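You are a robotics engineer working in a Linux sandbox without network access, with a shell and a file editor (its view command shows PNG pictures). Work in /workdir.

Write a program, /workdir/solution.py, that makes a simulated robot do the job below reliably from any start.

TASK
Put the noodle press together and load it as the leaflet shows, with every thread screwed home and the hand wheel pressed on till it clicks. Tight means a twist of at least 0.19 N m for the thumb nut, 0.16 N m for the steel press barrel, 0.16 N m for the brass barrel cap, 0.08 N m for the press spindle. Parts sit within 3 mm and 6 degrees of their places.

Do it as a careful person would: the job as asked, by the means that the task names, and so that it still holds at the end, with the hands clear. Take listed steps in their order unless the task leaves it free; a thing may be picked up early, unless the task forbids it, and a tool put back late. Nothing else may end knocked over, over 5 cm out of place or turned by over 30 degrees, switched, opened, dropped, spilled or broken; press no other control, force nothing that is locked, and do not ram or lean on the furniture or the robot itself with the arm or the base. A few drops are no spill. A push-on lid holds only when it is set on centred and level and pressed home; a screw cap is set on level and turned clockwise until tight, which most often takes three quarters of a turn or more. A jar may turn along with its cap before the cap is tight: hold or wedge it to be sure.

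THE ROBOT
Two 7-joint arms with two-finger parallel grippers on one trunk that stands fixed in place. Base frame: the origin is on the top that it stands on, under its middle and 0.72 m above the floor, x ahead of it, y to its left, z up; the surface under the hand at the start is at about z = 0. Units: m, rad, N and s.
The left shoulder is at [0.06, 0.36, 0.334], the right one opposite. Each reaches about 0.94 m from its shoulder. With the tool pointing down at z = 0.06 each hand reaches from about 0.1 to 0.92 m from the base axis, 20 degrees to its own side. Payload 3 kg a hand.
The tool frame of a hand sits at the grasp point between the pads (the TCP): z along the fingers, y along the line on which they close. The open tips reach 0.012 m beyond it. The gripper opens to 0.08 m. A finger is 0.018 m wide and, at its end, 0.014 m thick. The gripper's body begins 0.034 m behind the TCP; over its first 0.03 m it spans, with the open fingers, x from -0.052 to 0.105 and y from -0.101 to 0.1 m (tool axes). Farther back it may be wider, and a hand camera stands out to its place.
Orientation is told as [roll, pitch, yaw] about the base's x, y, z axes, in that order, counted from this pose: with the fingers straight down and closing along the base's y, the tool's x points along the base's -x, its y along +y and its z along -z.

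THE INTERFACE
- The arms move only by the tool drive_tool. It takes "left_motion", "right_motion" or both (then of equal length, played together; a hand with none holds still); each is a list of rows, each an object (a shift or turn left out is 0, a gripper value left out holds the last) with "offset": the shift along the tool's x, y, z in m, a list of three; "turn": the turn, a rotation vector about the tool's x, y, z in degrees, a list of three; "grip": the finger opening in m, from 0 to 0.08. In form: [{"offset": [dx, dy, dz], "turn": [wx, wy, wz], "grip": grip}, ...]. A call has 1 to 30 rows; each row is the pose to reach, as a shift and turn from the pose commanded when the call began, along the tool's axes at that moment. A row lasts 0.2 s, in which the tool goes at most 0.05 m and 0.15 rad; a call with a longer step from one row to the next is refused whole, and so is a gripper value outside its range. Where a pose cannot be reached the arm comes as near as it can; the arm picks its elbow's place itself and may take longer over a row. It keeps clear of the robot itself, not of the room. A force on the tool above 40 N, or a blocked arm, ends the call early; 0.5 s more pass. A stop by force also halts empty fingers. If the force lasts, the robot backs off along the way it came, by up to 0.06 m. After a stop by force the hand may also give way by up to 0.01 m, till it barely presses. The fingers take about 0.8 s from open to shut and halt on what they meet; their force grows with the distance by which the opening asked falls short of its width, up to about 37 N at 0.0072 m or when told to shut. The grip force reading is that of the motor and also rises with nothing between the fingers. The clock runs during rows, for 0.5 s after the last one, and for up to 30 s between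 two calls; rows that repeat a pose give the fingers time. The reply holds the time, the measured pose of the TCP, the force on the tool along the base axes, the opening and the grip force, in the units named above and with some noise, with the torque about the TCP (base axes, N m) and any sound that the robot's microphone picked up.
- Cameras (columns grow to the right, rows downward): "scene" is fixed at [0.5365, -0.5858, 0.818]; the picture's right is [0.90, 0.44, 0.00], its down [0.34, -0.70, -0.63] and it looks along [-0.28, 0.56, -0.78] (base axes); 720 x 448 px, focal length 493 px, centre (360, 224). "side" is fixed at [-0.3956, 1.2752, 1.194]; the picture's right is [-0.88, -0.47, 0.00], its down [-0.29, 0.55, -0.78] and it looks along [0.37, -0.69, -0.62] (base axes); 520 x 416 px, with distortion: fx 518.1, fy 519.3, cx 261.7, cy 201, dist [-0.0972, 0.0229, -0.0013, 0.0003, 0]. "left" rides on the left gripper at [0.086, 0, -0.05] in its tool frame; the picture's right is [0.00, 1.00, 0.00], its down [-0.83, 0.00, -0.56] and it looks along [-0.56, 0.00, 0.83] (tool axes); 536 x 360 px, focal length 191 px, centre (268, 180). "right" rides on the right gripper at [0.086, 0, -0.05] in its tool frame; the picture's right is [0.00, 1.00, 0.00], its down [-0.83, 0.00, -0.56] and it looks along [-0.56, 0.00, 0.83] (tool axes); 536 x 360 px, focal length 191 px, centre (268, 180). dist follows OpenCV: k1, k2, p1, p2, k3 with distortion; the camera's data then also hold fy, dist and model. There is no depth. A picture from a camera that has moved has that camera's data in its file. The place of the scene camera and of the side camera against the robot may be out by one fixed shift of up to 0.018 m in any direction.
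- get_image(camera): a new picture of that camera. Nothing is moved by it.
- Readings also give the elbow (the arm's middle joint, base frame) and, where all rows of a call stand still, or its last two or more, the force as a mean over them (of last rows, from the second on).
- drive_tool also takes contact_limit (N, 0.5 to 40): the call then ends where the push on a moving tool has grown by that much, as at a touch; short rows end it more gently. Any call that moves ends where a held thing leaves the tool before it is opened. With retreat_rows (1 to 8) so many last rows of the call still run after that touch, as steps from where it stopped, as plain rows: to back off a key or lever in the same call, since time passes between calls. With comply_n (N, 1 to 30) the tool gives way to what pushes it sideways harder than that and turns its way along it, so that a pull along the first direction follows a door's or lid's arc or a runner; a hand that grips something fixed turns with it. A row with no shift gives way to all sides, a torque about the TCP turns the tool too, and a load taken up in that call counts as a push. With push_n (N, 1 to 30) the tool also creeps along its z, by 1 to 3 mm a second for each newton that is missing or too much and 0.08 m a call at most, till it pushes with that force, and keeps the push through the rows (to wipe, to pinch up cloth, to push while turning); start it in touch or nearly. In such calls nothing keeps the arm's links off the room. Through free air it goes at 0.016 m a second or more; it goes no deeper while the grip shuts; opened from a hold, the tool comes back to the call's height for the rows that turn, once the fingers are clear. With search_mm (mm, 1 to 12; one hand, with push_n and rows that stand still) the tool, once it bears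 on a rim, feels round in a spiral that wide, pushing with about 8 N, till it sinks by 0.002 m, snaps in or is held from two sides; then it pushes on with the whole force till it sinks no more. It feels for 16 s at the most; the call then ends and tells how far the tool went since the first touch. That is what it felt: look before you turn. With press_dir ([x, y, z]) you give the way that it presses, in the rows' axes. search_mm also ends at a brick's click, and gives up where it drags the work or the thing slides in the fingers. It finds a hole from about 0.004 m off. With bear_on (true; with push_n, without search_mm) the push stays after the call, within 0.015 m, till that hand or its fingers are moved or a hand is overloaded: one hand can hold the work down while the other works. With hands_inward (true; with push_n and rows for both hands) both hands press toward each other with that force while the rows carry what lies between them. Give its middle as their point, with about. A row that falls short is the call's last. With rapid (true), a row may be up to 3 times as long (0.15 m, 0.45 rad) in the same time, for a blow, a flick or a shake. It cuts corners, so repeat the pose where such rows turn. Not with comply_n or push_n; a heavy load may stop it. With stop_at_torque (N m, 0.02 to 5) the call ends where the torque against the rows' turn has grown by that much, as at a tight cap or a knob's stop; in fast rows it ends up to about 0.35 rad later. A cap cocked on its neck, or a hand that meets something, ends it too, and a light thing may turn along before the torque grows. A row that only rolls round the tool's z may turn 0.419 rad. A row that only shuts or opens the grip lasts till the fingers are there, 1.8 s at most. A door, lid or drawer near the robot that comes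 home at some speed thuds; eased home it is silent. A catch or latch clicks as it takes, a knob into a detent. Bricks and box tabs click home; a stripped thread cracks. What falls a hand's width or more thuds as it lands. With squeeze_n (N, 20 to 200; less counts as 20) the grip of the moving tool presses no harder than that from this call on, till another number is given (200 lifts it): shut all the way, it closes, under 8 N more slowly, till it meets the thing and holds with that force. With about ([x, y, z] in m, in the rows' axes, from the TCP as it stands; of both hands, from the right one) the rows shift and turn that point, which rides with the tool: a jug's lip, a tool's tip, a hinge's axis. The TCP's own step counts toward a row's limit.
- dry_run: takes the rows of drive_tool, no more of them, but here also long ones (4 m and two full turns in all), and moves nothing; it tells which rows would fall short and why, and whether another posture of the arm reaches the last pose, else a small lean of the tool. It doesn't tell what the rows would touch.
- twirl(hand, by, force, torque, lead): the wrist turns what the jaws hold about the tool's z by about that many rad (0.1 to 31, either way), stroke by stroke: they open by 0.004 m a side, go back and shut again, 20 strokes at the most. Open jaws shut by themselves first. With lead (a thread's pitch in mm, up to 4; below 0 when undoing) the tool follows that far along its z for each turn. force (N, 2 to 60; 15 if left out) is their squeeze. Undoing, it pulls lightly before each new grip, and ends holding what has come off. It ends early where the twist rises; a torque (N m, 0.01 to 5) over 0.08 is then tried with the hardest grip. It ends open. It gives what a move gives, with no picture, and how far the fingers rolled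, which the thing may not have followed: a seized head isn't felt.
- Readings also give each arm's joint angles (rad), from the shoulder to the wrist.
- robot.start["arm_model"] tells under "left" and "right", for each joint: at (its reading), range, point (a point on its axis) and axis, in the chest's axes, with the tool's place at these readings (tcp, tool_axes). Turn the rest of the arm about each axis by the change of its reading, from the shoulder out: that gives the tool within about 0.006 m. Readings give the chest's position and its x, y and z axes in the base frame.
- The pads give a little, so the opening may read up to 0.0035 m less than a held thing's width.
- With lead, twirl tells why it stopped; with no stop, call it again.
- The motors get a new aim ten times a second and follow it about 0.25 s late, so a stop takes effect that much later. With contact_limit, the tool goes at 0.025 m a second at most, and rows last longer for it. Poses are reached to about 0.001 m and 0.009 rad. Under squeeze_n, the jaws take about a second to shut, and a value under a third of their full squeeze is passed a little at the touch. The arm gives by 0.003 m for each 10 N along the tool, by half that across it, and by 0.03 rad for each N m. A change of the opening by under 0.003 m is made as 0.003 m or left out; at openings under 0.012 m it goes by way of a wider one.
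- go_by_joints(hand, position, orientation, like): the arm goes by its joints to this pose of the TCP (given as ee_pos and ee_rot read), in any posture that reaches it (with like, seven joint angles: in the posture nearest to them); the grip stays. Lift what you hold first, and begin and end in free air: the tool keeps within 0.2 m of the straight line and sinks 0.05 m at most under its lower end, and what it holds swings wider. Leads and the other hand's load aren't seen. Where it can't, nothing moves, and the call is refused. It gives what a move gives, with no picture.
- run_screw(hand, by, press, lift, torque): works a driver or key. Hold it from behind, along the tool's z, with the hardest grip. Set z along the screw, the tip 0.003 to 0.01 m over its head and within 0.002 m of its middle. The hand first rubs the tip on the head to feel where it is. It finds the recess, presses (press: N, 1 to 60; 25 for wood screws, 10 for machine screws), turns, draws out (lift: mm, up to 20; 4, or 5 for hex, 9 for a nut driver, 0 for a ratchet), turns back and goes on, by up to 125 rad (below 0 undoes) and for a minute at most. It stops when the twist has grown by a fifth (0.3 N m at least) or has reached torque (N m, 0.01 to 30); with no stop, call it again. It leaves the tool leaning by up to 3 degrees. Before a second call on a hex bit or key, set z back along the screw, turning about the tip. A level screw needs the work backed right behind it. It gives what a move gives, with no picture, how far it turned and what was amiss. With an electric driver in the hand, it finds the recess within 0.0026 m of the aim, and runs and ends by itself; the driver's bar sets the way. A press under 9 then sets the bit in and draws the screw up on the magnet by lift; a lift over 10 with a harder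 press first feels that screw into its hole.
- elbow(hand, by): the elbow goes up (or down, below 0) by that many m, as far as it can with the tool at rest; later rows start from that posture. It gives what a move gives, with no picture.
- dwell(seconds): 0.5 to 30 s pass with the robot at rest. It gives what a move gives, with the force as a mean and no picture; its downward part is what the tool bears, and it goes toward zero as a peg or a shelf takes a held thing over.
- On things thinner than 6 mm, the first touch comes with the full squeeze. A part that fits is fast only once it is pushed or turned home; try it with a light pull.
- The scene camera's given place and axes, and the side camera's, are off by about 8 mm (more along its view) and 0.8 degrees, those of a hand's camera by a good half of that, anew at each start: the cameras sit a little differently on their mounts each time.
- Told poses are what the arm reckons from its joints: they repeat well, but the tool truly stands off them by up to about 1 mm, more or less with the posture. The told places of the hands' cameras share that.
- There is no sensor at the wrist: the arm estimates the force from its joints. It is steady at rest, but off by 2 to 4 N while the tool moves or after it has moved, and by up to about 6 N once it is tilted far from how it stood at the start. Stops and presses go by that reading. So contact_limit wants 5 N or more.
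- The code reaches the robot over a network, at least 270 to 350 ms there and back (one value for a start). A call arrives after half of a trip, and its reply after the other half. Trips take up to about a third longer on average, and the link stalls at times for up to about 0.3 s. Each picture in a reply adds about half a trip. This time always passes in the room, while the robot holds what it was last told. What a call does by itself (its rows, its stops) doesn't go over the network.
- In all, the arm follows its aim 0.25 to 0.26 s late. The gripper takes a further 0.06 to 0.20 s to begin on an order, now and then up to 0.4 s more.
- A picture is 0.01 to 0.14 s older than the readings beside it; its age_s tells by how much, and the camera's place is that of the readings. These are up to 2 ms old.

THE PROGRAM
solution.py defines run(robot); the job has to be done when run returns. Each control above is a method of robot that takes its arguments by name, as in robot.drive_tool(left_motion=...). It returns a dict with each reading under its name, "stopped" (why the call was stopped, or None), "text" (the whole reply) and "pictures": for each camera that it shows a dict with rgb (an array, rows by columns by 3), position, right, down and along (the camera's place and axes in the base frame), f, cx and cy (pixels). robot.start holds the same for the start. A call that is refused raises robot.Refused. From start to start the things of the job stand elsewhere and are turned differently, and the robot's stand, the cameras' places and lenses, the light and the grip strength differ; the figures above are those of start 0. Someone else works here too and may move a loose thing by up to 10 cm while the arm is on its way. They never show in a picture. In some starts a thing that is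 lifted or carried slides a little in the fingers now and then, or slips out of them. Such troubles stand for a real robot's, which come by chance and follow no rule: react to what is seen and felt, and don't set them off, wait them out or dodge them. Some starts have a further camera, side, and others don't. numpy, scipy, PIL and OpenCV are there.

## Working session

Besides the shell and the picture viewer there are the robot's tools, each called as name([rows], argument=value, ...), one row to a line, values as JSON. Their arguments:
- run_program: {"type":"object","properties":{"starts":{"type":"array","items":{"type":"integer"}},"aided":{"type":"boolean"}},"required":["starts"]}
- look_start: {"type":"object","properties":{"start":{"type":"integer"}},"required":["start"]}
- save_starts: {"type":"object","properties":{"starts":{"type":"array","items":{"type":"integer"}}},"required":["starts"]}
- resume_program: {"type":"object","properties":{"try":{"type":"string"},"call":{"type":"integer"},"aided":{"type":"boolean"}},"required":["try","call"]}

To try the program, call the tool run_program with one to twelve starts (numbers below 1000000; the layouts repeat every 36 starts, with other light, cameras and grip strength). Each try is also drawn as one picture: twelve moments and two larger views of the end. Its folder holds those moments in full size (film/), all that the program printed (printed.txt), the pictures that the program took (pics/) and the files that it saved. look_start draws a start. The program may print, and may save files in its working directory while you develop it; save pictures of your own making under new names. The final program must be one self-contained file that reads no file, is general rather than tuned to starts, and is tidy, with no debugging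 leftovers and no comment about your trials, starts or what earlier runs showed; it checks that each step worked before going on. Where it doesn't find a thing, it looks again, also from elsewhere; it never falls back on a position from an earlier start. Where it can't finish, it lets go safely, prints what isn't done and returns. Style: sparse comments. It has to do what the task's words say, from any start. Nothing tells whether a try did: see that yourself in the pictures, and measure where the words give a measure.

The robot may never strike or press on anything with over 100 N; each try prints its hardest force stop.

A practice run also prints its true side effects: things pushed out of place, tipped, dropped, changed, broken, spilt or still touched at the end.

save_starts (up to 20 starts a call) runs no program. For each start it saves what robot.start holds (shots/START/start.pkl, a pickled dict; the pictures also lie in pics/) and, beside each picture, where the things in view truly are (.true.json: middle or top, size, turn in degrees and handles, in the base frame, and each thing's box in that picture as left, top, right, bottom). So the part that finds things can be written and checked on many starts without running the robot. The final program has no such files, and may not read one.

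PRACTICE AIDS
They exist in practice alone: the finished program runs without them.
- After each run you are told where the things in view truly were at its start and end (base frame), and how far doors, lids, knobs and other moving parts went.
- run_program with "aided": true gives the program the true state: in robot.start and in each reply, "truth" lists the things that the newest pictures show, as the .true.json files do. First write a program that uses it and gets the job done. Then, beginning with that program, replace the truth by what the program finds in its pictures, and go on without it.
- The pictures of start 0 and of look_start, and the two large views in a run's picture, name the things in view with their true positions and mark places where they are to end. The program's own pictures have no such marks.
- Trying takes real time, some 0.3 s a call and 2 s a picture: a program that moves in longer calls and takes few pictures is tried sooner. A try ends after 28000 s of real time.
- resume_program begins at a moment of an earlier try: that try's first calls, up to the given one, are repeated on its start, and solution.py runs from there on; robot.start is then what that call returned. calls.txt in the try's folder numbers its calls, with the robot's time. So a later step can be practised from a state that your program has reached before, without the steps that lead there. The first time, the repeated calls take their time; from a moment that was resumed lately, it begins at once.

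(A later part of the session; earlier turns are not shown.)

```bash
cd /workdir && cat dev/x10.py; tail -40 runs/026_start2/printed.txt | cut -c1-220; grep -n "dough" runs/025_start{3,13,18,2}/log.txt | cut -c1-200 | head -60
```

```text
def _exp(robot):
    job = Job(robot)
    job.explore()
    part = job.named('dough')
    options = [[(p + 0.05 * UP, R), (p, R)] for p, R, _ in grasps(part, (0,))]
    arm, ranked = job.choose(options, job.blocks(part), 0.045)
    p, R, _ = job.approach(arm, part, ranked)
    arm.grip(0.045)
    arm.move(p + 0.025 * UP, R)
    arm.line(p, R, speed=0.02, contact_limit=9, rest=1)
    def rd():
        return '%.1f/%.1f%s' % (arm.opening * 1000, arm.reading('gripper_force'), '!' if job.last['stopped'] else '')
    for ask in (0.0326, 0.0323, 0.032, 0.0317, 0.0314, 0.0311, 0.0308):
        for pre in (0.003, 0.0031, 0.006, 0.012):
            out = []
            for k in range(2):
                arm.grip(0.05)
                arm.grip(ask + pre)
                s = rd()
                arm.grip(ask)
                s += ' > ' + rd()
                arm.play([{}])
                s += ' ' + rd()
                out.append(s)
            _print('ask %.1f pre %.1f' % (ask * 1000, pre * 1000), ' | '.join(out))
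    arm.grip(0.05)
    arm.line(p + 0.06 * UP)


_run = _exp
ask 32.6 pre 3.0 35.9/0.1 > 31.1/1.8 31.1/2.3 | 36.1/0.0 > 32.3/1.6! 32.3/1.5
ask 32.6 pre 3.1 35.3/0.1 > 32.5/0.6 32.5/0.7 | 35.7/0.0 > 32.8/1.1 32.8/1.0
ask 32.6 pre 6.0 38.9/0.1 > 31.1/1.9 31.1/2.4 | 38.0/0.1 > 32.3/1.5 32.3/0.8
ask 32.6 pre 12.0 44.3/0.1 > 32.5/0.0 32.5/0.6 | 44.5/0.0 > 32.8/0.9 32.8/1.1
ask 32.3 pre 3.0 34.9/0.1 > 32.1/0.6! 32.1/1.1 | 35.1/0.0 > 32.3/1.2! 32.3/1.1
ask 32.3 pre 3.1 35.5/0.1 > 28.3/20.6 32.3/0.2 | 35.3/0.1 > 32.3/0.5 32.3/0.7
ask 32.3 pre 6.0 38.4/0.1 > 32.5/0.1 32.5/0.4 | 38.4/0.0 > 32.5/0.5 32.5/0.2
ask 32.3 pre 12.0 44.5/0.0 > 32.5/0.2 32.5/0.1 | 44.5/0.2 > 32.5/0.4 32.5/0.0
ask 32.0 pre 3.0 34.7/0.1 > 31.7/0.8 31.7/0.5 | 34.7/0.0 > 31.9/0.3 31.9/0.2
ask 32.0 pre 3.1 34.9/0.1 > 31.9/0.7 31.9/0.6 | 35.1/0.0 > 31.9/0.3 31.9/0.1
ask 32.0 pre 6.0 38.0/0.0 > 32.1/0.5 32.1/0.7 | 38.2/0.0 > 32.1/0.6 32.1/0.2
ask 32.0 pre 12.0 44.1/0.1 > 32.3/0.0 32.3/0.1 | 44.3/0.1 > 32.3/0.4 32.3/0.4
ask 31.7 pre 3.0 34.4/0.1 > 31.5/0.6 31.5/0.3 | 34.7/0.1 > 31.7/0.8 31.7/0.5
ask 31.7 pre 3.1 34.7/0.1 > 31.7/0.3 31.7/0.6 | 34.9/0.0 > 31.5/0.1 31.7/0.8
ask 31.7 pre 6.0 37.8/0.0 > 31.7/0.6 31.7/0.4 | 37.8/0.1 > 31.9/0.0 31.9/0.4
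ask 31.7 pre 12.0 43.9/0.0 > 31.9/0.5 31.9/0.5 | 44.1/0.0 > 31.5/0.0 31.7/0.4
ask 31.4 pre 3.0 34.7/0.2 > 29.4/2.0 32.5/0.1 | 34.4/0.1 > 31.5/0.4 31.5/0.7
ask 31.4 pre 3.1 34.7/0.1 > 29.4/2.0 32.5/0.3 | 34.4/0.0 > 31.5/0.1 31.5/0.3
ask 31.4 pre 6.0 37.6/0.1 > 31.7/0.2 31.7/0.1 | 37.8/0.1 > 31.3/0.0 31.5/0.9
ask 31.4 pre 12.0 43.5/0.0 > 31.5/0.1 31.5/0.3 | 43.5/0.1 > 31.5/0.6 31.5/0.2
ask 31.1 pre 3.0 33.6/0.0 > 30.9/0.3 30.9/0.5 | 33.8/0.0 > 30.9/0.1 31.1/1.0
ask 31.1 pre 3.1 34.0/0.0 > 31.1/1.1 31.1/0.3 | 34.0/0.1 > 31.3/0.8 31.3/0.4
ask 31.1 pre 6.0 37.2/0.0 > 31.1/0.0 31.3/0.5 | 37.2/0.0 > 31.3/0.6 31.3/1.0
ask 31.1 pre 12.0 43.3/0.1 > 31.5/0.4 31.5/0.0 | 43.5/0.1 > 31.5/0.2 31.5/0.0
ask 30.8 pre 3.0 33.6/0.0 > 30.7/0.7 30.7/0.3 | 33.6/0.0 > 30.9/0.5 30.9/0.3
ask 30.8 pre 3.1 33.8/0.1 > 31.1/0.5 31.1/0.5 | 34.0/0.1 > 31.1/0.0 31.3/0.8
ask 30.8 pre 6.0 37.2/0.1 > 31.9/0.1 31.9/0.1 | 37.0/0.1 > 31.1/0.0 31.1/0.5
ask 30.8 pre 12.0 43.0/0.1 > 31.1/0.1 31.1/0.2 | 43.0/0.1 > 31.1/0.4 31.1/0.5
t 484 cpu 39 rss 272
runs/025_start3/log.txt:58:  76  107.6 found dough p[ 282.5 -115.3    0. ] yaw 0.0 tilt 0.0 TRUE c[ 283. -115.   17.] foot 0 yaw 54.0 tilt 0 0.92
runs/025_start3/log.txt:833: 667 1485.6 === BUILD ('dough', 0) cpu 68
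runs/025_start3/log.txt:834: 667 1485.6 TAKE dough p[ 284.1 -115.8    0. ] yaw 0.0 tilt 0.0 TRUE c[ 283. -115.   17.] foot 0 yaw 54.0 tilt 0 {}
runs/025_start3/log.txt:843: 677 1498.8 refit 0.06 dough p[ 284.6 -108.1   -0.3] yaw 0.0 tilt 0.0 TRUE c[ 208. -125.   17.] foot 0 yaw 54.0 tilt 0 views [131, 132]
runs/025_start3/log.txt:844: 677 1498.8 refit 0.09 dough p[ 283.4 -104.6   -0.2] yaw 0.0 tilt 0.0 TRUE c[ 208. -125.   17.] foot 0 yaw 54.0 tilt 0 views [131, 132]
runs/025_start3/log.txt:845: 677 1498.8 !!! dough: it was not where it had been
runs/025_start3/log.txt:846: 677 1498.8 HUNT dough p[ 284.1 -115.8    0. ] yaw 0.0 tilt 0.0 TRUE c[ 208. -125.   17.] foot 0 yaw 54.0 tilt 0
runs/025_start3/log.txt:856: 694 1527.5 seek [('dough p[ 208.9 -125.7    0. ] yaw 0.0 tilt 0.0 TRUE c[ 208. ', '1.03'), ('dough p[  81.7 -299.9   16.8] yaw 126.6 tilt 90.0 TRUE c[ 20', '0.35')]
runs/025_start3/log.txt:865: 705 1549.3 seek [('dough p[ 209.2 -125.5    0. ] yaw 0.0 tilt 0.0 TRUE c[ 208. ', '1.05')]
runs/025_start3/log.txt:866: 705 1549.3 hunted dough p[ 209.2 -125.5    0. ] yaw 0.0 tilt 0.0 TRUE c[ 208. -125.   17.] foot 0 yaw 54.0 tilt 0
runs/025_start3/log.txt:867: 705 1549.3 TAKE dough p[ 209.2 -125.5    0. ] yaw 0.0 tilt 0.0 TRUE c[ 208. -125.   17.] foot 0 yaw 54.0 tilt 0 {}
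runs/025_start3/log.txt:874: 713 1560.7 refit 1.22 dough p[ 209.5 -125.5    0.6] yaw 0.0 tilt 0.0 TRUE c[ 208. -125.   17.] foot 0 yaw 54.0 tilt 0 views [140, 141]
runs/025_start3/log.txt:884: 720 1570.3 feel 0.77 moved [ 0. -0.  0.] [ 0. -0. -0.] dough p[ 208.2 -125.3   44.9] yaw 0.0 tilt 0.0 TRUE c[ 208. -125.   62.] foot 45 yaw 54.0 tilt 0 view 142
runs/025_start3/log.txt:885: 720 1570.3 took with left goal dough p[315.2  49.  130.7] yaw -29.9 tilt 0.0 TRUE c[ 208. -125.   62. hold [ 0.2  0.  34.7]
runs/025_start3/log.txt:895: 730 1584.5 feel 0.80 moved [-0.  0.  0.] [-0.  0.  0.] dough p[313.8  47.9 180. ] yaw 60.0 tilt 0.1 TRUE c[314.  49. 196.] foot 179 yaw 114.0 tilt 0 view 143
runs/025_start3/log.txt:912: 741 1601.7 refit 0.31 dough p[315.9  50.9 122.7] yaw 60.1 tilt 0.2 TRUE c[314.  49. 109.] foot 92 yaw 114.0 tilt 0 views [145, 146]
runs/025_start3/log.txt:913: 741 1601.7 HUNT dough p[315.9  50.9 122.7] yaw 60.1 tilt 0.2 TRUE c[314.  49. 109.] foot 92 yaw 114.0 tilt 0
runs/025_start3/log.txt:923: 752 1616.0 refit 0.89 dough p[315.2  48.9  90.8] yaw -29.9 tilt 0.0 TRUE c[314.  49. 109.] foot 92 yaw 114.0 tilt 0 views [147, 148, 149]
runs/025_start3/log.txt:924: 752 1616.0 hunted dough p[315.2  48.9  90.8] yaw -29.9 tilt 0.0 TRUE c[314.  49. 109.] foot 92 yaw 114.0 tilt 0
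runs/025_start13/log.txt:58:  76  111.6 found dough p[ 308.  -165.3    0. ] yaw 0.0 tilt 0.0 TRUE c[ 307. -165.   17.] foot 0 yaw 78.0 tilt 0 1.01
runs/025_start13/log.txt:920: 779 1687.7 === BUILD ('dough', 0) cpu 85
runs/025_start13/log.txt:921: 779 1687.7 TAKE dough p[ 308.7 -164.7    0. ] yaw 0.0 tilt 0.0 TRUE c[ 307. -165.   17.] foot 0 yaw 78.0 tilt 0 {}
runs/025_start13/log.txt:929: 788 1700.5 refit 1.09 dough p[ 307.6 -164.1    0. ] yaw 0.0 tilt 0.0 TRUE c[ 307. -165.   17.] foot 0 yaw 78.0 tilt 0 views [154, 155]
runs/025_start13/log.txt:938: 794 1709.2 !!! dough: it is not in the fingers
runs/025_start13/log.txt:939: 794 1709.2 HUNT dough p[ 307.9 -164.     0. ] yaw 0.0 tilt 0.0 TRUE c[ 308. -165.   29.] foot 12 yaw 77.0 tilt 0
runs/025_start13/log.txt:951: 813 1742.4 seek [('dough p[ 308.  -164.8    0. ] yaw 0.0 tilt 0.0 TRUE c[ 308. ', '1.18'), ('dough p[ 506.4 -136.6   16.8] yaw 85.3 tilt 90.0 TRUE c[ 308', '0.46'), ('dou
runs/025_start13/log.txt:961: 825 1765.9 seek [('dough p[ 308.  -164.5    0. ] yaw 0.0 tilt 0.0 TRUE c[ 308. ', '1.13')]
runs/025_start13/log.txt:962: 825 1765.9 hunted dough p[ 308.  -164.5    0. ] yaw 0.0 tilt 0.0 TRUE c[ 308. -166.   17.] foot 0 yaw 77.0 tilt 0
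runs/025_start13/log.txt:963: 825 1765.9 TAKE dough p[ 308.  -164.5    0. ] yaw 0.0 tilt 0.0 TRUE c[ 308. -166.   17.] foot 0 yaw 77.0 tilt 0 {}
runs/025_start13/log.txt:971: 834 1781.0 refit 1.02 dough p[ 308.1 -164.5   -0.1] yaw 0.0 tilt 0.0 TRUE c[ 308. -166.   17.] foot 0 yaw 77.0 tilt 0 views [163, 164]
runs/025_start13/log.txt:982: 841 1791.3 !!! dough: the fingers did not close on it
runs/025_start13/log.txt:983: 841 1791.3 TAKE dough p[ 308.1 -164.5   -0.1] yaw 0.0 tilt 0.0 TRUE c[ 308. -166.   17.] foot 0 yaw 77.0 tilt 0 {}
runs/025_start13/log.txt:992: 851 1803.6 refit 1.00 dough p[ 308.4 -164.7   -0.2] yaw 0.0 tilt 0.0 TRUE c[ 308. -166.   17.] foot 0 yaw 77.0 tilt 0 views [165, 166]
runs/025_start13/log.txt:1002: 858 1813.3 !!! dough: it is not in the fingers
runs/025_start13/log.txt:1003: 858 1813.3 HUNT dough p[ 309.3 -164.3    0. ] yaw -0.1 tilt 0.1 TRUE c[ 309. -165.   17.] foot 0 yaw 76.0 tilt 0
runs/025_start13/log.txt:1014: 876 1842.2 seek [('dough p[ 308.9 -164.5    0. ] yaw 0.0 tilt 0.0 TRUE c[ 309. ', '1.18'), ('dough p[516.5  43.4  16.8] yaw -179.5 tilt 90.0 TRUE c[ 309.', '0.44'), ('do
runs/025_start13/log.txt:1024: 888 1865.8 seek [('dough p[ 309.1 -164.4    0. ] yaw 0.0 tilt 0.0 TRUE c[ 309. ', '1.03')]
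runs/025_start13/log.txt:1025: 888 1865.8 hunted dough p[ 309.1 -164.4    0. ] yaw 0.0 tilt 0.0 TRUE c[ 309. -165.   17.] foot 0 yaw 76.0 tilt 0
runs/025_start13/log.txt:1026: 888 1865.8 TAKE dough p[ 309.1 -164.4    0. ] yaw 0.0 tilt 0.0 TRUE c[ 309. -165.   17.] foot 0 yaw 76.0 tilt 0 {}
runs/025_start13/log.txt:1034: 897 1880.9 refit 1.01 dough p[ 309.  -164.3   -0.3] yaw 0.0 tilt 0.0 TRUE c[ 309. -165.   17.] foot 0 yaw 76.0 tilt 0 views [175, 176]
runs/025_start13/log.txt:1044: 904 1890.4 feel 0.79 moved [-0.  0.  0.] [ 0. -0.  0.] dough p[ 311.4 -164.2   44.7] yaw -0.0 tilt 0.2 TRUE c[ 309. -165.   62.] foot 45 yaw 76.0 tilt 0 view 177
runs/025_start13/log.txt:1045: 904 1890.4 took with left goal dough p[315.1   1.1 131. ] yaw -14.1 tilt 0.0 TRUE c[ 309. -165.   62. hold [ 0.5 -0.  34. ]
runs/025_start13/log.txt:1055: 914 1904.1 feel 0.74 moved [ 0. -0. -0.] [-0.  0. -0.] dough p[313.6   0.8 180.9] yaw 1.0 tilt 0.2 TRUE c[314.   1. 198.] foot 181 yaw 77.0 tilt 0 view 178
runs/025_start13/log.txt:1072: 925 1920.9 refit 0.86 dough p[314.5   0.8  90.2] yaw 0.9 tilt 0.1 TRUE c[315.   0. 109.] foot 92 yaw 77.0 tilt 0 views [180, 181]
runs/025_start18/log.txt:58:  76  109.7 found dough p[ 223.4 -177.8    0. ] yaw 0.0 tilt 0.0 TRUE c[ 224. -177.   17.] foot 0 yaw -75.0 tilt 0 1.07
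runs/025_start18/log.txt:769: 604 1464.3 === BUILD ('dough', 0) cpu 66
runs/025_start18/log.txt:770: 604 1464.3 TAKE dough p[ 224.1 -177.9    0. ] yaw 0.0 tilt 0.0 TRUE c[ 224. -177.   17.] foot 0 yaw -75.0 tilt 0 {}
runs/025_start18/log.txt:779: 614 1477.3 refit 0.92 dough p[ 224.2 -177.8    0.2] yaw 0.0 tilt 0.0 TRUE c[ 224. -177.   17.] foot 0 yaw -75.0 tilt 0 views [116, 117]
runs/025_start18/log.txt:789: 621 1487.1 feel 0.86 moved [-0. -0.  0.] [0. 0. 0.] dough p[ 223.2 -176.4   44.3] yaw 0.1 tilt 0.1 TRUE c[ 223. -177.   62.] foot 45 yaw -75.0 tilt 0 view 118
runs/025_start18/log.txt:790: 621 1487.1 took with left goal dough p[315.4  -1.2 131. ] yaw -45.1 tilt 0.0 TRUE c[ 223. -177.   62. hold [ 0.6  0.  34. ]
runs/025_start18/log.txt:800: 631 1501.2 feel 0.77 moved [-0. -0.  0.] [0. 0. 0.] dough p[314.7  -2.6 179.6] yaw 74.4 tilt 0.3 TRUE c[316.  -2. 197.] foot 180 yaw 0.0 tilt 0 view 119
runs/025_start18/log.txt:817: 642 1518.4 refit 1.18 dough p[315.7  -2.   90.5] yaw 74.9 tilt 0.2 TRUE c[315.  -2. 109.] foot 92 yaw 0.0 tilt 0 views [121, 122]
runs/025_start2/log.txt:57:  76  105.1 found dough p[ 465.1 -344.     0. ] yaw 0.0 tilt 0.0 TRUE c[ 465. -346.   17.] foot 0 yaw -123.0 tilt 0 1.08
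runs/025_start2/log.txt:745: 591 1375.2 === BUILD ('dough', 0) cpu 60
runs/025_start2/log.txt:746: 591 1375.2 TAKE dough p[ 463.7 -344.7    0. ] yaw 0.0 tilt 0.0 TRUE c[ 465. -346.   17.] foot 0 yaw -123.0 tilt 0 {}
runs/025_start2/log.txt:755: 602 1397.0 refit 1.07 dough p[ 464.6 -344.8    0.7] yaw 0.0 tilt 0.0 TRUE c[ 465. -346.   17.] foot 0 yaw -123.0 tilt 0 views [113, 114]
runs/025_start2/log.txt:766: 609 1407.1 !!! dough: the fingers did not close on it
runs/025_start2/log.txt:767: 609 1407.1 TAKE dough p[ 464.6 -344.8    0.7] yaw 0.0 tilt 0.0 TRUE c[ 465. -346.   17.] foot 0 yaw -123.0 tilt 0 {}
runs/025_start2/log.txt:774: 617 1417.3 refit 0.92 dough p[ 464.8 -344.7    0.3] yaw 0.0 tilt 0.0 TRUE c[ 465. -346.   17.] foot 0 yaw -123.0 tilt 0 views [115, 116]
runs/025_start2/log.txt:784: 624 1426.5 !!! dough: it is not in the fingers
```

```bash
cd /workdir && for r in 3:875:895 13:930:938 13:972:982 13:993:1002 13:1035:1055 18:780:800 2:756:766 2:775:830; do IFS=: read s a b <<< "$r"; echo "-- $s"; sed -n ${a},${b}p runs/025_start$s/log.txt | grep -v miss | grep "open\|!!!\|feel" | sed 's/\[.*\] F/ /; s/q  .*stopped/stopped/' | cut -c1-130; done; git diff --no-index dev_old_025 dev --stat | tail -3; grep -n "SOFT = " runs/025_start2/solution.py runs/024_start1/solution.py
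```

```text
-- 3
 714 1560.7    grip l   [0.8 1.5 0.4] open 44.9 0N q   
 715 1562.3    _newdrive l   [-0.4  1.6  0.8] open 44.9 0N q   
 716 1563.3    _newdrive l   [1.2 1.  0.2] open 44.9 0N q  {'contact_limit': 9} 
 717 1565.8    grip l   [1.1 1.  0.2] open 34.8 0N q   
 718 1567.1    grip l   [1.3 1.1 0.5] open 30.2 3N stopped in row 1 (left hand): the held thing left the tool; the commanded pose 
 719 1568.5    _newdrive l   [ 1.   0.8 -1.3] open 30.2 3N q   
 720 1570.3 feel 0.77 moved [ 0. -0.  0.] [ 0. -0. -0.] dough p[ 208.2 -125.3   44.9] yaw 0.0 tilt 0.0 TRUE c[ 208. -125.   62.] f
 722 1570.3    _newdrive l   [1.2 0.5 0.6] open 30.2 4N q   
 723 1572.7    _newdrive l   [0.4 0.5 0.4] open 30.2 3N q   
 724 1575.6    _newdrive l   [-0.1  0.6  0.2] open 30.2 3N q   
 725 1576.7    _newdrive l   [-0.1  0.8  0.1] open 30.2 3N q   
 727 1578.0    roll l   [ 0.1  0.1 -0.1] open 30.2 2N q   
 729 1580.7    roll l   [0.5 0.2 0.3] open 30.2 2N q   
 730 1583.3    _newdrive l   [0.7 1.2 1.3] open 30.2 3N q   
 730 1584.5 feel 0.80 moved [-0.  0.  0.] [-0.  0.  0.] dough p[313.8  47.9 180. ] yaw 60.0 tilt 0.1 TRUE c[314.  49. 196.] foot 1
-- 13
 789 1700.5    grip l   [2.1 2.  0.4] open 45.1 0N q   
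 790 1702.0    _newdrive l   [0.9 2.6 1.5] open 45.1 0N q   
 791 1703.1    _newdrive l   [0.3 2.5 1.6] open 45.1 0N q  {'contact_limit': 9} 
 792 1705.6    grip l   [0.3 2.5 1.7] open 35.0 0N q   
 793 1706.9    grip l   [0.2 2.4 1.4] open 29.1 25N q   
 794 1708.2    _newdrive l   [1.7 3.8 0.6] open 31.3 1N stopped in row 1 (left hand): the held thing left the tool; the commanded 
 794 1709.2 !!! dough: it is not in the fingers
-- 13
 835 1781.0    grip l   [0.3 2.5 1.5] open 45.1 0N q   
 836 1782.5    _newdrive l   [1.1 3.7 1. ] open 45.1 0N q   
 837 1783.8    _newdrive l   [0.2 2.1 2.2] open 45.1 0N q  {'contact_limit': 9} 
 838 1786.2    grip l   [0.  2.6 2. ] open 35.0 0N q   
 839 1787.5    grip l   [0.  2.5 2.3] open 26.9 18N q   
 840 1788.8    grip l   [-0.1  2.9  1.9] open 44.9 0N q   
 841 1790.0    _newdrive l   [2.2 3.4 1. ] open 44.9 0N q   
 841 1791.3 !!! dough: the fingers did not close on it
-- 13
 852 1803.6    grip l   [1.5 2.3 2.1] open 44.9 0N q   
 853 1805.1    _newdrive l   [0.5 2.  2.7] open 44.9 0N q   
 854 1806.3    _newdrive l   [0.3 1.5 2.7] open 44.9 0N q  {'contact_limit': 9} 
 855 1808.8    grip l   [0.5 1.7 2.6] open 34.8 0N q   
 856 1810.1    grip l   [0.5 1.7 2.3] open 29.1 6N q   
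 857 1811.5    _newdrive l   [2.  1.6 1.8] open 31.8 0N q   
 858 1813.3 !!! dough: it is not in the fingers
-- 13
 898 1880.9    grip l   [0.3 2.7 2.4] open 44.9 0N q   
 899 1882.5    _newdrive l   [0.6 1.8 1.2] open 44.9 0N q   
 900 1883.6    _newdrive l   [-0.1  2.2  2.2] open 44.9 0N q  {'contact_limit': 9} 
 901 1886.0    grip l   [0.  2.7 1.2] open 34.8 0N q   
 902 1887.3    grip l   [0.1 2.5 1.5] open 29.6 3N q   
 903 1888.5    _newdrive l   [1.9 2.8 0.3] open 29.2 2N q   
 904 1890.4 feel 0.79 moved [-0.  0.  0.] [ 0. -0.  0.] dough p[ 311.4 -164.2   44.7] yaw -0.0 tilt 0.2 TRUE c[ 309. -165.   62.] 
 906 1890.4    _newdrive l   [1.4 2.  1.6] open 29.4 2N q   
 907 1892.6    _newdrive l   [-1.2  2.1  1. ] open 29.4 2N q   
 908 1894.7    _newdrive l   [0.1 2.5 0.7] open 29.4 2N q   
 909 1896.0    _newdrive l   [0.  2.5 0.9] open 29.4 3N q   
 911 1897.5    roll l   [1.2 2.3 1. ] open 29.4 2N q   
 913 1900.3    roll l   [0.  1.6 1.6] open 29.2 2N q   
 914 1903.1    _newdrive l   [0.3 2.1 0.6] open 29.4 2N q   
 914 1904.1 feel 0.74 moved [ 0. -0. -0.] [-0.  0. -0.] dough p[313.6   0.8 180.9] yaw 1.0 tilt 0.2 TRUE c[314.   1. 198.] foot 18
-- 18
 615 1477.3    grip l   [-1.  -1.5  0.9] open 45.0 0N q   
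 616 1478.9    _newdrive l   [-0.5 -1.6 -0.3] open 45.0 0N q   
 617 1480.0    _newdrive l   [-1.4 -1.5  0.6] open 45.0 0N q  {'contact_limit': 9} 
 618 1482.5    grip l   [-1.4 -1.8  0.5] open 34.9 0N q   
 619 1483.8    grip l   [-1.4 -1.7  0.4] open 30.7 3N stopped in row 1 (left hand): the held thing left the tool; the commanded po
 620 1485.4    _newdrive l   [-0.1 -0.5 -0.8] open 30.7 2N q   
 621 1487.1 feel 0.86 moved [-0. -0.  0.] [0. 0. 0.] dough p[ 223.2 -176.4   44.3] yaw 0.1 tilt 0.1 TRUE c[ 223. -177.   62.] foot
 623 1487.1    _newdrive l   [-1.6 -1.3  0.1] open 30.7 3N q   
 624 1489.2    _newdrive l   [-1.2 -1.2 -0.8] open 30.7 2N q   
 625 1492.5    _newdrive l   [ 0.7  0.5 -0.2] open 30.7 2N q   
 626 1493.6    _newdrive l   [ 0.4  0.1 -0.6] open 30.7 2N q   
 628 1494.8    roll l   [-0.1 -0.9 -1.8] open 30.7 2N q   
 630 1497.5    roll l   [-0.4 -1.9 -0.3] open 30.7 2N q   
 631 1500.2    _newdrive l   [-0.3 -2.  -0.2] open 30.7 3N q   
 631 1501.2 feel 0.77 moved [-0. -0.  0.] [0. 0. 0.] dough p[314.7  -2.6 179.6] yaw 74.4 tilt 0.3 TRUE c[316.  -2. 197.] foot 180 
-- 2
 603 1397.0    grip r   [-0.8 -0.2 -1.4] open 44.7 0N q   
 604 1398.5    _newdrive r   [-0.1  0.2  0.1] open 44.7 0N q   
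 605 1399.5    _newdrive r   [-0.7 -1.2  0.6] open 44.7 0N q  {'contact_limit': 9} 
 606 1402.0    grip r   [-0.7 -1.2  0.7] open 34.9 0N q   
 607 1403.3    grip r   [-0.4 -1.3  0.8] open 25.2 17N stopped in row 1 (right hand): the held thing left the tool; the commanded 
 608 1404.7    grip r   [-0.6 -1.2  0.8] open 45.1 0N q   
 609 1405.8    _newdrive r   [-1.7 -0.3 -0.2] open 45.1 0N q   
 609 1407.1 !!! dough: the fingers did not close on it
-- 2
 618 1417.3    grip r   [-0.2 -0.3 -0.5] open 44.9 0N q   
 619 1418.8    _newdrive r   [-0.9 -0.9  0.6] open 44.9 0N q   
 620 1419.8    _newdrive r   [-1.2 -0.4  0.5] open 44.9 0N q  {'contact_limit': 9} 
 621 1422.3    grip r   [-1.2 -0.4  0.5] open 35.1 0N q   
 622 1423.6    grip r   [-1.1 -0.3  0.1] open 29.4 3N q   
 623 1424.8    _newdrive r   [-1.1  0.3 -1.4] open 31.9 0N q   
 624 1426.5 !!! dough: it is not in the fingers
 626 1426.5    _newdrive r   [-1.1 -0.3  0.2] open 79.6 0N q   
 627 1429.5    _newdrive r   [-1.  -0.3  0.2] open 79.6 0N q   
 630 1430.8    _newdrive r   [-1.6  0.  -0.6] open 79.6 0N q   
 631 1434.0    _newdrive r   [-1.7  0.  -0.5] open 79.6 0N q   
 634 1435.3    _newdrive r   [-0.7 -0.9 -0.1] open 79.6 0N q   
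 635 1440.2    _newdrive r   [-0.7 -1.1  0.1] open 79.6 0N q   
 638 1441.5    _newdrive r   [-0.2 -0.1 -0.3] open 79.6 0N q   
 639 1447.5    _newdrive r   [-0.1 -0.3  0. ] open 79.6 0N q   
 640 1451.1    _newdrive r   [ 0.  -0.4 -0.1] open 79.6 0N q   
 643 1452.4    _newdrive r   [-0.2  1.1  1.6] open 79.6 0N q   
 644 1460.5    _newdrive r   [-0.4  0.9  1.4] open 79.6 0N q   
 646 1461.9    roll r   [-1.1 -0.8 -0.3] open 79.6 0N q   
 648 1464.5    roll r   [-0.7  0.5 -1. ] open 79.6 0N q   
 649 1467.2    roll r   [-0.7 -0.1 -1. ] open 79.6 0N q   
 651 1469.1    roll r   [-0.6 -0.7 -0.3] open 79.6 0N q   
 652 1471.5    _newdrive r   [-0.5 -0.7 -0.7] open 79.6 0N q   
 654 1472.6    _newdrive r   [-0.2  0.  -0.1] open 79.6 0N q   
 655 1479.9    _newdrive r   [-0.1  0.3 -0.2] open 79.6 0N q   
 657 1481.2    roll r   [-0.8  0.2  0.1] open 79.6 0N q   
 659 1483.9    roll r   [-0.7 -0.5 -0.3] open 79.6 0N q   
 660 1486.5    _newdrive r   [-0.4 -0.7 -0.4] open 79.6 0N q   
 661 1487.6    grip r   [-0.5 -0.6 -0.4] open 44.5 0N q   
 662 1489.1    _newdrive r   [-1.  -0.5  0.3] open 44.5 0N q   
 663 1490.2    _newdrive r   [-1.3 -0.1 -0.2] open 44.5 0N q  {'contact_limit': 9} 
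 664 1492.6    grip r   [-1.4  0.  -0.2] open 34.7 0N q   
 665 1494.0    grip r   [-1.4  0.  -0.3] open 30.9 1N q   
 666 1495.0    _newdrive r   [-1.2 -0.4 -0.8] open 30.9 1N q   
 667 1496.7 feel 0.82 moved [ 0.  0. -0.] [ 0. -0. -0.] dough p[ 464.8 -344.7   44.9] yaw 0.0 tilt 0.1 TRUE c[ 464. -344.   62.] f
 669 1496.7    _newdrive r   [-0.4 -0.2 -0.8] open 30.9 1N q   
 670 1502.8    _newdrive r   [-0.1 -1.6 -1.8] open 30.9 0N q   
 671 1504.0    _newdrive r   [-0.8 -0.4 -0.5] open 30.9 1N q   
 672 1505.1    _newdrive r   [-0.7 -0.4 -0.6] open 30.9 1N q   
 674 1506.4    roll r   [-0.9 -0.5 -0.4] open 30.9 1N q   
runs/025_start2/solution.py:1150:SOFT = {'dough': (0.035, 0.0307)}
runs/024_start1/solution.py:1148:SOFT = {'dough': (0.035, 0.032)}bash: git: command not found
```

```bash
cd /workdir && for s in 13 26; do echo == $s; head -16 runs/026_start$s/printed.txt | cut -c1-160; done; grep -n -i "dough" runs/02[34]_*/log.txt | grep -i "feel\|!!!" | cut -c1-170 | head -40
```

```text
== 13
ask 32.6 pre 3.0 36.0/0.0 > 31.3/2.3 31.1/1.8 | 35.0/0.1 > 32.5/1.4! 32.5/0.7
ask 32.6 pre 3.1 35.4/0.0 > 32.6/1.4 32.6/0.3 | 35.5/0.0 > 33.0/1.1 32.8/0.3
ask 32.6 pre 6.0 38.8/0.0 > 31.1/2.4 31.1/2.0 | 38.1/0.0 > 32.5/1.2! 32.5/1.2
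ask 32.6 pre 12.0 44.4/0.1 > 32.6/0.7 32.6/0.1 | 44.5/0.0 > 33.0/0.6 32.8/0.8
ask 32.3 pre 3.0 34.8/0.0 > 32.1/1.0! 32.1/1.0 | 35.0/0.0 > 32.5/1.3! 32.5/0.5
ask 32.3 pre 3.1 35.4/0.1 > 32.6/0.4 32.6/1.0 | 35.5/0.1 > 32.3/0.1 32.5/0.4
ask 32.3 pre 6.0 38.6/0.1 > 30.9/2.1 30.9/1.9 | 37.9/0.0 > 32.1/0.8! 32.1/0.5
ask 32.3 pre 12.0 44.2/0.1 > 32.5/0.9 32.5/0.9 | 44.4/0.0 > 32.6/0.6 32.6/0.7
ask 32.0 pre 3.0 34.7/0.0 > 32.0/1.2! 32.0/1.5 | 34.8/0.1 > 32.1/0.4 32.1/0.8
ask 32.0 pre 3.1 35.2/0.0 > 30.6/2.3 30.6/1.9 | 34.7/0.1 > 32.0/1.0! 32.0/1.2
ask 32.0 pre 6.0 38.1/0.0 > 32.3/0.9 32.1/0.6 | 38.2/0.1 > 32.1/0.5 32.3/1.0
ask 32.0 pre 12.0 44.4/0.1 > 30.3/2.2 30.3/2.1 | 44.4/0.1 > 30.6/2.9 30.3/1.4
ask 31.7 pre 3.0 34.3/0.1 > 31.6/0.9! 31.6/1.1 | 34.7/0.1 > 32.0/0.3 32.0/1.0
ask 31.7 pre 3.1 34.8/0.0 > 30.1/2.5 30.1/2.3 | 35.0/0.1 > 30.3/2.3 30.3/2.3
ask 31.7 pre 6.0 37.2/0.0 > 31.6/0.7! 31.6/1.1 | 37.6/0.1 > 31.8/0.9 31.8/0.7
ask 31.7 pre 12.0 43.9/0.0 > 30.4/3.5 30.1/2.5 | 44.2/0.1 > 31.6/0.4 32.0/0.4
== 26
ask 32.6 pre 3.0 36.0/0.1 > 31.2/1.9 31.2/2.0 | 36.0/0.1 > 32.4/1.0 32.4/0.1
ask 32.6 pre 3.1 35.4/0.1 > 32.7/0.6 32.7/0.9 | 35.7/0.1 > 30.9/1.5 30.9/1.4
ask 32.6 pre 6.0 39.0/0.0 > 31.5/3.0 31.2/2.0 | 38.1/0.0 > 32.4/1.2 32.4/1.3
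ask 32.6 pre 12.0 44.4/0.0 > 32.7/1.3 32.7/1.0 | 44.7/0.1 > 31.2/2.4 30.9/1.9
ask 32.3 pre 3.0 35.1/0.0 > 32.4/0.7 32.4/1.1 | 35.4/0.0 > 30.9/1.7 30.9/1.6
ask 32.3 pre 3.1 35.7/0.1 > 32.1/0.6 32.1/0.8 | 35.1/0.0 > 32.4/0.6 32.4/0.2
ask 32.3 pre 6.0 38.4/0.1 > 30.9/2.5 30.9/2.2 | 37.8/0.0 > 32.4/0.6 32.4/1.1
ask 32.3 pre 12.0 44.1/0.0 > 32.7/0.3 32.4/1.0 | 44.4/0.0 > 30.9/2.1 30.9/1.9
ask 32.0 pre 3.0 34.8/0.1 > 30.9/1.9 30.9/2.2 | 34.8/0.0 > 26.7/11.8! 32.4/0.0
ask 32.0 pre 3.1 34.5/0.0 > 31.8/0.0 31.8/0.7 | 34.8/0.1 > 32.1/0.5 32.1/0.6
ask 32.0 pre 6.0 38.1/0.1 > 30.6/1.9 30.6/1.5 | 37.5/0.0 > 32.1/0.8 31.8/1.6
ask 32.0 pre 12.0 43.8/0.1 > 32.1/1.0 32.1/0.5 | 44.1/0.1 > 30.9/3.2 30.6/1.6
ask 31.7 pre 3.0 34.5/0.1 > 31.8/1.3 31.8/0.7 | 34.8/0.0 > 32.1/0.0 31.5/0.2
ask 31.7 pre 3.1 34.8/0.1 > 30.6/2.9 30.3/2.0 | 35.1/0.0 > 31.5/1.0 31.5/1.0
ask 31.7 pre 6.0 37.5/0.0 > 31.8/0.5 31.8/0.5 | 37.8/0.0 > 30.3/2.1 30.3/1.9
ask 31.7 pre 12.0 43.2/0.0 > 31.8/0.5 31.5/0.6 | 43.5/0.0 > 31.8/0.8 31.8/0.8
runs/024_start0/log.txt:862: 709 1563.7 !!! dough: the fingers met something on their way down
runs/024_start0/log.txt:880: 724 1585.2 feel 0.65 moved [-0.9 -0.  -2.1] [0.  0.7 0. ] dough p[  91.7 -204.6   47.3] yaw 0.0 tilt 0.8 TRUE c[  90. -206.   62.] foot 45 ya
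runs/024_start0/log.txt:884: 726 1588.0 !!! dough: the left arm was held up on its way
runs/024_start0/log.txt:887: 728 1591.2 !!! dough: the left arm was held up on its way
runs/024_start0/log.txt:890: 730 1594.4 !!! dough: the left arm was held up on its way
runs/024_start0/log.txt:895: 735 1601.8 feel 0.92 moved [-0.  0. -0.] [-0.  0. -0.] dough p[199.4 -68.4  39.3] yaw 60.0 tilt 0.2 TRUE c[199. -70.  54.] foot 37 yaw -117.0
runs/024_start0/log.txt:928: 761 1637.0 feel 0.54 moved [ 0.   0.  -4.6] [ 0.   0.1 -0. ] dough p[200.2 -68.9  49.6] yaw 59.9 tilt 0.1 TRUE c[199. -70.  63.] foot 46 yaw 
runs/024_start0/log.txt:939: 771 1650.0 feel 0.51 moved [-0.  0. -0.] [ 0. -0. -0.] dough p[316.7  50.6 180.5] yaw 105.5 tilt 0.4 TRUE c[315.  49. 194.] foot 176 yaw -71.
runs/024_start0/log.txt:968: 793 1679.1 !!! dough: no hand can take it where it lies
runs/024_start0/log.txt:970: 793 1679.1 !!! dough: no hand can take it where it lies
runs/024_start0/log.txt:972: 793 1679.1 !!! dough: no hand can take it where it lies
runs/024_start0/log.txt:974: 793 1679.1 !!! dough: no hand can take it where it lies
runs/024_start0/log.txt:976: 793 1679.1 !!! dough: no hand can take it where it lies
runs/024_start0/log.txt:978: 795 1701.9 !!! not done: dough, piston, barrel cap, spindle, hand wheel
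runs/024_start1/log.txt:730: 583 1360.0 feel 0.65 moved [-0.  -0.  -4.8] [-0. -0.  0.] dough p[ 231.7 -212.8   48.7] yaw -0.0 tilt 0.2 TRUE c[ 231. -214.   62.] foot 45 y
runs/024_start1/log.txt:735: 587 1365.5 feel 0.49 moved [ 0. -0.  0.] [0. 0. 0.] dough p[ 340.1 -140.1   39.9] yaw 15.0 tilt 0.4 TRUE c[ 339. -142.   53.] foot 36 yaw -29
runs/024_start1/log.txt:768: 613 1399.6 feel 0.69 moved [ 0.   0.  -4.9] [ 0.  0. -0.] dough p[ 341.1 -139.7   48.8] yaw 15.1 tilt 0.3 TRUE c[ 340. -141.   62.] foot 45 y
runs/024_start1/log.txt:778: 622 1411.1 feel 0.51 moved [-0.  0. -0.] [-0.  0. -0.] dough p[315.9 101.4 180.3] yaw 16.0 tilt 0.2 TRUE c[315. 100. 194.] foot 177 yaw -30.0
runs/024_start1/log.txt:832: 678 1500.1 !!! dough: no hand can take it where it lies
runs/024_start1/log.txt:834: 678 1500.1 !!! dough: no hand can take it where it lies
runs/024_start1/log.txt:836: 678 1500.1 !!! dough: no hand can take it where it lies
runs/024_start1/log.txt:838: 678 1500.1 !!! dough: no hand can take it where it lies
runs/024_start1/log.txt:840: 678 1500.1 !!! dough: no hand can take it where it lies
runs/024_start1/log.txt:842: 678 1500.1 !!! dough: no hand can take it where it lies
runs/024_start1/log.txt:844: 678 1500.1 !!! dough: no hand can take it where it lies
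runs/024_start1/log.txt:846: 678 1500.1 !!! dough: no hand can take it where it lies
runs/024_start1/log.txt:848: 678 1500.1 !!! dough: no hand can take it where it lies
runs/024_start1/log.txt:851: 681 1536.8 !!! not done: dough, piston, barrel cap, spindle, hand wheel
runs/024_start21/log.txt:945: 785 1670.5 feel 0.48 moved [ 0.   0.  -4.5] [-0.  -0.1  0. ] dough p[ 365.5 -282.1   49. ] yaw 0.0 tilt 0.1 TRUE c[ 367. -282.   62.] foot 4
runs/024_start21/log.txt:954: 793 1681.2 feel 0.43 moved [ 0. -0.  0.] [ 0.  0. -0.] dough p[312.8  -0.1 179. ] yaw -29.7 tilt 0.2 TRUE c[314.   0. 191.] foot 174 yaw 23.
runs/024_start21/log.txt:981: 812 1706.9 !!! dough: no hand can take it where it lies
runs/024_start21/log.txt:983: 812 1706.9 !!! dough: no hand can take it where it lies
runs/024_start21/log.txt:985: 812 1706.9 !!! dough: no hand can take it where it lies
runs/024_start21/log.txt:987: 812 1706.9 !!! dough: no hand can take it where it lies
runs/024_start21/log.txt:989: 812 1706.9 !!! dough: no hand can take it where it lies
runs/024_start21/log.txt:991: 812 1706.9 !!! dough: no hand can take it where it lies
runs/024_start21/log.txt:993: 812 1706.9 !!! dough: no hand can take it where it lies
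runs/024_start21/log.txt:995: 812 1706.9 !!! dough: no hand can take it where it lies
runs/024_start21/log.txt:997: 812 1706.9 !!! dough: no hand can take it where it lies
runs/024_start21/log.txt:1000: 815 1742.5 !!! not done: dough, piston, barrel cap, spindle, hand wheel
```

```bash
cd /workdir && sed -n 850,896p runs/024_start0/log.txt | cut -c1-330; echo; sed -n 290,304p runs/025_start34/log.txt | cut -c1-250
```

```text
 702 1552.8    roll l [  89.8 -207.    84. ] [  15.  -17. -147.] F [-0.3  1.2  2.6] open 80.0 0N q   
 704 1554.9    roll l [  90.5 -206.6   83.9] [  -0.  -23. -105.] F [-0.2  1.2  0.6] open 80.0 0N q   
 705 1557.0    sight l [  88.7 -207.6   84. ] [  -0.  -23. -105.] F [ 0.3  1.6 -0.1] open 80.0 0N q   
                 miss [-0.9 -0.5 -0.2] 4.6 mrad
 705 1558.0 refit 1.16 dough p[  91.1 -205.     0. ] yaw 0.0 tilt 0.0 TRUE c[  90. -206.   17.] foot 0 yaw -176.0 tilt 0 views [139, 140]
 706 1558.0    grip l [  88.8 -207.6   83.9] [  -1.  -23. -105.] F [0.3 0.6 0.1] open 44.9 0N q   
 707 1559.5    take l [  89.8 -205.8   60.1] [   0.  -23. -105.] F [-0.7  0.7  2. ] open 44.9 0N q   
                 miss [-0.9  0.1  1.2] 7.8 mrad
 708 1560.5    take l [  92.  -205.2   42.3] [   0.  -23. -105.] F [-0.3  2.8  0.4] open 44.9 0N q  {'contact_limit': 9} stopped in row 7 (left hand): the arm was blocked (arm near the robot's body); the commanded pose is now the measured one
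                 miss [1.3 0.7 8.4] 5.3 mrad
 709 1562.5    take l [  92.6 -205.1   82.2] [   0.  -23. -105.] F [-0.3  2.   0.2] open 44.9 0N q   
                 miss [ 0.6  0.1 -0.1] 0.0 mrad
 709 1563.7 !!! dough: the fingers met something on their way down
 709 1563.7 TAKE dough p[  91.1 -205.     0. ] yaw 0.0 tilt 0.0 TRUE c[  90. -206.   17.] foot 0 yaw -176.0 tilt 0 {}
 711 1563.7    travel l [  89.9 -206.4   84.2] [   0.  -23. -105.] F [ 0.7  1.3 -0.3] open 80.0 0N q [ 1.1  0.5  0.4  2.4 -0.  -0.1 -0.4]  
 712 1569.2    sight l [  89.9 -206.4   84.2] [   0.  -23. -105.] F [ 0.7  1.3 -0.3] open 80.0 0N q   
 714 1570.4    roll l [  89.2 -206.3   84.3] [  15.  -17. -148.] F [0.5 1.7 2. ] open 80.0 0N q   
 716 1572.5    roll l [  90.1 -205.8   84.2] [  -0.  -23. -105.] F [0.6 1.8 0.2] open 80.0 0N q   
 717 1574.6    sight l [  89.9 -207.2   84.6] [   0.  -23. -105.] F [0.7 2.1 0.6] open 80.0 0N q   
                 miss [ 0.  -0.8  0.4] 4.5 mrad
 717 1575.6 refit 1.17 dough p[  90.8 -205.3   -0.1] yaw 0.0 tilt 0.0 TRUE c[  90. -206.   17.] foot 0 yaw -176.0 tilt 0 views [141, 142]
 718 1575.6    grip l [  89.7 -206.9   84.1] [   0.  -23. -105.] F [-0.1  1.3  0.9] open 44.9 0N q   
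 719 1577.0    take l [  89.9 -206.4   59. ] [   0.  -23. -105.] F [-0.8  1.1  1.7] open 44.9 0N q   
                 miss [-0.5 -0.2  0.1] 5.3 mrad
 720 1578.5    take l [  91.1 -206.1   34. ] [   0.  -23. -105.] F [-1.5  1.1  2.4] open 44.9 0N q  {'contact_limit': 9} 
                 miss [0.7 0.1 0.1] 5.7 mrad
 721 1580.9    grip l [  91.1 -206.    33.9] [  -0.  -23. -105.] F [-0.1  1.3  0.3] open 35.1 0N q   
 722 1582.1    grip l [  90.7 -206.3   33.7] [   0.  -23. -105.] F [0.4 1.8 1.5] open 32.2 1N q   
 723 1583.6    take l [  91.  -205.9   78.8] [   0.  -23. -105.] F [0.4 1.9 0.8] open 32.2 1N q   
                 miss [0.3 0.4 0.1] 0.0 mrad
 724 1585.2 feel 0.65 moved [-0.9 -0.  -2.1] [0.  0.7 0. ] dough p[  91.7 -204.6   47.3] yaw 0.0 tilt 0.8 TRUE c[  90. -206.   62.] foot 45 yaw -177.0 tilt 0 view 143
 724 1585.2 took with left goal dough p[200.  -68.7   0. ] yaw 0.0 tilt 0.0 TRUE c[  90. -206.   62.]  hold [12.4 -0.  29. ]
 724 1585.2 DELIVER left
 726 1585.2    travel l [ 100.  -189.1   68. ] [  -0.  -21. -100.] F [0.2 2.4 1.5] open 32.2 0N q [ 1.2  0.5  0.3  2.4 -0.2 -0.1 -0.1]  stopped in row 3 (left hand): the arm was blocked (arm near the robot's body); the commanded pose is now the measured one
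 726 1588.0 !!! dough: the left arm was held up on its way
 726 1588.0 DELIVER left
 728 1588.0    travel l [ 100.  -189.4   68.2] [  -0.  -21. -100.] F [-0.4  1.4  0.5] open 32.2 1N q [ 1.2  0.5  0.3  2.4 -0.2 -0.1 -0.1]  stopped in row 2 (left hand): the arm was blocked (arm near the robot's body); the commanded pose is now the measured one
 728 1591.2 !!! dough: the left arm was held up on its way
 728 1591.2 DELIVER left
 730 1591.2    travel l [ 102.9 -185.2   65.7] [ -0. -20. -99.] F [0.9 2.4 0.9] open 32.2 0N q [ 1.2  0.5  0.2  2.4 -0.2 -0.1 -0.1]  stopped in row 2 (left hand): the arm was blocked (arm near the robot's body); the commanded pose is now the measured one
 730 1594.4 !!! dough: the left arm was held up on its way
 730 1594.4 DELIVER left
 732 1594.4    travel l [199.6 -69.2  97.1] [ -0. -24. -45.] F [-0.4 -0.5  0.1] open 32.2 1N q [ 2.1  0.3 -0.7  2.7  0.2 -0.2  0.5]  
 733 1599.5    travel l [199.9 -70.   70.7] [  0. -23. -45.] F [-1.   1.1  1.7] open 32.2 1N q [ 2.   0.4 -0.6  2.7  0.2 -0.2  0.5]  
 734 1600.6    sight l [199.  -69.8  70.9] [  0. -23. -45.] F [-1.   0.4  1.9] open 32.2 1N q   
 735 1601.8 feel 0.92 moved [-0.  0. -0.] [-0.  0. -0.] dough p[199.4 -68.4  39.3] yaw 60.0 tilt 0.2 TRUE c[199. -70.  54.] foot 37 yaw -117.0 tilt 1 view 144
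 736 1601.8    deliver l [199.6 -69.5  39.5] [  0. -23. -45.] F [ 1.1 -0.1  1.5] open 32.2 1N q   

 264  404.9    roll l [313.4  84.9  64.4] [   0.    0. -123.] F [ 2.   0.1 -0.2] open 79.8 0N q   
 266  407.2    roll l [313.3  84.8  64.1] [  0.  -0. -60.] F [-0.2 -2.6 -0.8] open 79.8 0N q   
 267  409.4    _newdrive l [313.4  85.2  64.2] [  0.  -0. -60.] F [ 0.  -0.8  0. ] open 79.8 0N q   
                 miss [ 0.  -0.2  0.3] 4.5 mrad
 267  410.4 refit 1.22 nut p[312.2  85.5   0.1] yaw 0.0 tilt 0.0 TRUE c[312.  84.   8.] foot 0 yaw 39.0 tilt 0 views [55, 56]
 268  410.4    grip l [313.4  85.9  63.9] [  0.  -0. -60.] F [ 0.5 -0.4  0.2] open 37.2 0N q   
 269  412.4    _newdrive l [312.1  83.9  39.9] [  0.  -0. -60.] F [ 1.  -0.9  0.5] open 37.2 0N q   
                 miss [ 0.1 -0.4  0.4] 3.8 mrad
 270  413.5    _newdrive l [312.9  83.6  37.9] [  0.  -0. -60.] F [-0.2 -0.3  1.4] open 37.2 0N q  {'contact_limit': 9} stopped in row 3 (left hand): the force on the tool changed by as much as was asked; the commanded pose now lies on the row's line
                 miss [ 0.9 -0.7 23.4] 7.3 mrad
 271  415.0    _newdrive l [312.7  83.8  77.7] [  0.  -0. -60.] F [ 0.8 -1.7 -0.3] open 37.2 0N q   
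                 miss [-0.2  0.2 -0.2] 0.0 mrad
 271  416.0 !!! thumb nut: the fingers met something on their way down
 271  416.0 TAKE nut p[312.2  85.5   0.1] yaw 0.0 tilt 0.0 TRUE c[312.  84.   8.] foot 0 yaw 39.0 tilt 0 {}
 273  416.0    _newdrive l [311.5  83.6 102.1] [  0.  -0. -60.] F [ 0.6 -0.2 -1. ] open 37.2 0N q   
```

```bash
cd /workdir && grep -h "near the robot\|robot's body\|other arm" runs/02[2345]_*/log.txt | grep -v "dry" | cut -c1-230 | head -40; echo; grep -h "  dry" runs/02[2345]_*/log.txt | sed 's/.*(row [0-9]*: //; s/;.*//' | sort | uniq -c | sort -rn | head
```

```text
 481 1189.8    _newline r [197.9  91.8  23.2] [  0. -17.  15.] F [ 0.  -0.6 -0.4] open 53.4 0N q   stopped in row 2 (right hand): the arm was blocked (arm near the robot's body); the commanded pose is now the measured one
 708 1560.5    take l [  92.  -205.2   42.3] [   0.  -23. -105.] F [-0.3  2.8  0.4] open 44.9 0N q  {'contact_limit': 9} stopped in row 7 (left hand): the arm was blocked (arm near the robot's body); the commanded pose is now the 
 726 1585.2    travel l [ 100.  -189.1   68. ] [  -0.  -21. -100.] F [0.2 2.4 1.5] open 32.2 0N q [ 1.2  0.5  0.3  2.4 -0.2 -0.1 -0.1]  stopped in row 3 (left hand): the arm was blocked (arm near the robot's body); the commanded p
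 728 1588.0    travel l [ 100.  -189.4   68.2] [  -0.  -21. -100.] F [-0.4  1.4  0.5] open 32.2 1N q [ 1.2  0.5  0.3  2.4 -0.2 -0.1 -0.1]  stopped in row 2 (left hand): the arm was blocked (arm near the robot's body); the commande
 730 1591.2    travel l [ 102.9 -185.2   65.7] [ -0. -20. -99.] F [0.9 2.4 0.9] open 32.2 0N q [ 1.2  0.5  0.2  2.4 -0.2 -0.1 -0.1]  stopped in row 2 (left hand): the arm was blocked (arm near the robot's body); the commanded pose
 723 1514.5    _newdrive l [ 262.8 -366.   175.1] [  5.  -2. -48.] F [1.3 1.3 0.9] open 79.9 0N q   left hand out of reach, approached as far as the arm can: row 11 (row 11: the arm would meet the other arm; short by 0.011 m and 0
1115 2410.6    roll r [ 123.  -232.9   68. ] [-39.  31.   3.] F [0.5 1.9 0.5] open 80.1 0N q   right hand out of reach, approached as far as the arm can: row 4 (row 4: the arm would meet the robot's body; short by 0.0 m and 0.297 
 452 1161.0    _newdrive l [  83.5 -180.1   42.6] [  -0.  -23. -105.] F [ 1.3 -1.9 -0.1] open 55.0 0N q  {'contact_limit': 9} left hand out of reach, approached as far as the arm can: row 1 (row 1: the arm would meet the robot's b
 905 1971.6    roll l [175.7 224.3  69.4] [  -4.   48. -127.] F [0.1 1.8 1.8] open 79.9 0N q   left hand out of reach, approached as far as the arm can: row 1 (row 1: the arm would meet the robot's body; short by 0.0 m and 0.227 r
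 907 1973.3    roll l [175.7 224.   69.3] [ 42.  28. -59.] F [-1.1  1.5  2.1] open 79.9 0N q   left hand out of reach, approached as far as the arm can: row 4 (row 4: the arm would meet the robot's body; short by 0.0 m and 0.14 ra
 492 1195.2    roll r [ 171.7 -256.5   66.3] [-11.  48. -15.] F [-0.1 -0.1  0.4] open 79.5 0N q   right hand out of reach, approached as far as the arm can: row 1 (row 1: the arm would meet the robot's body; short by 0.0 m and 0.0

    191 joint 1 at its end (1 is at the shoulder)
      8 the arm would meet the robot's body
      2 joint 4 at its end (1 is at the shoulder)
      1 the arm would meet the other arm
```

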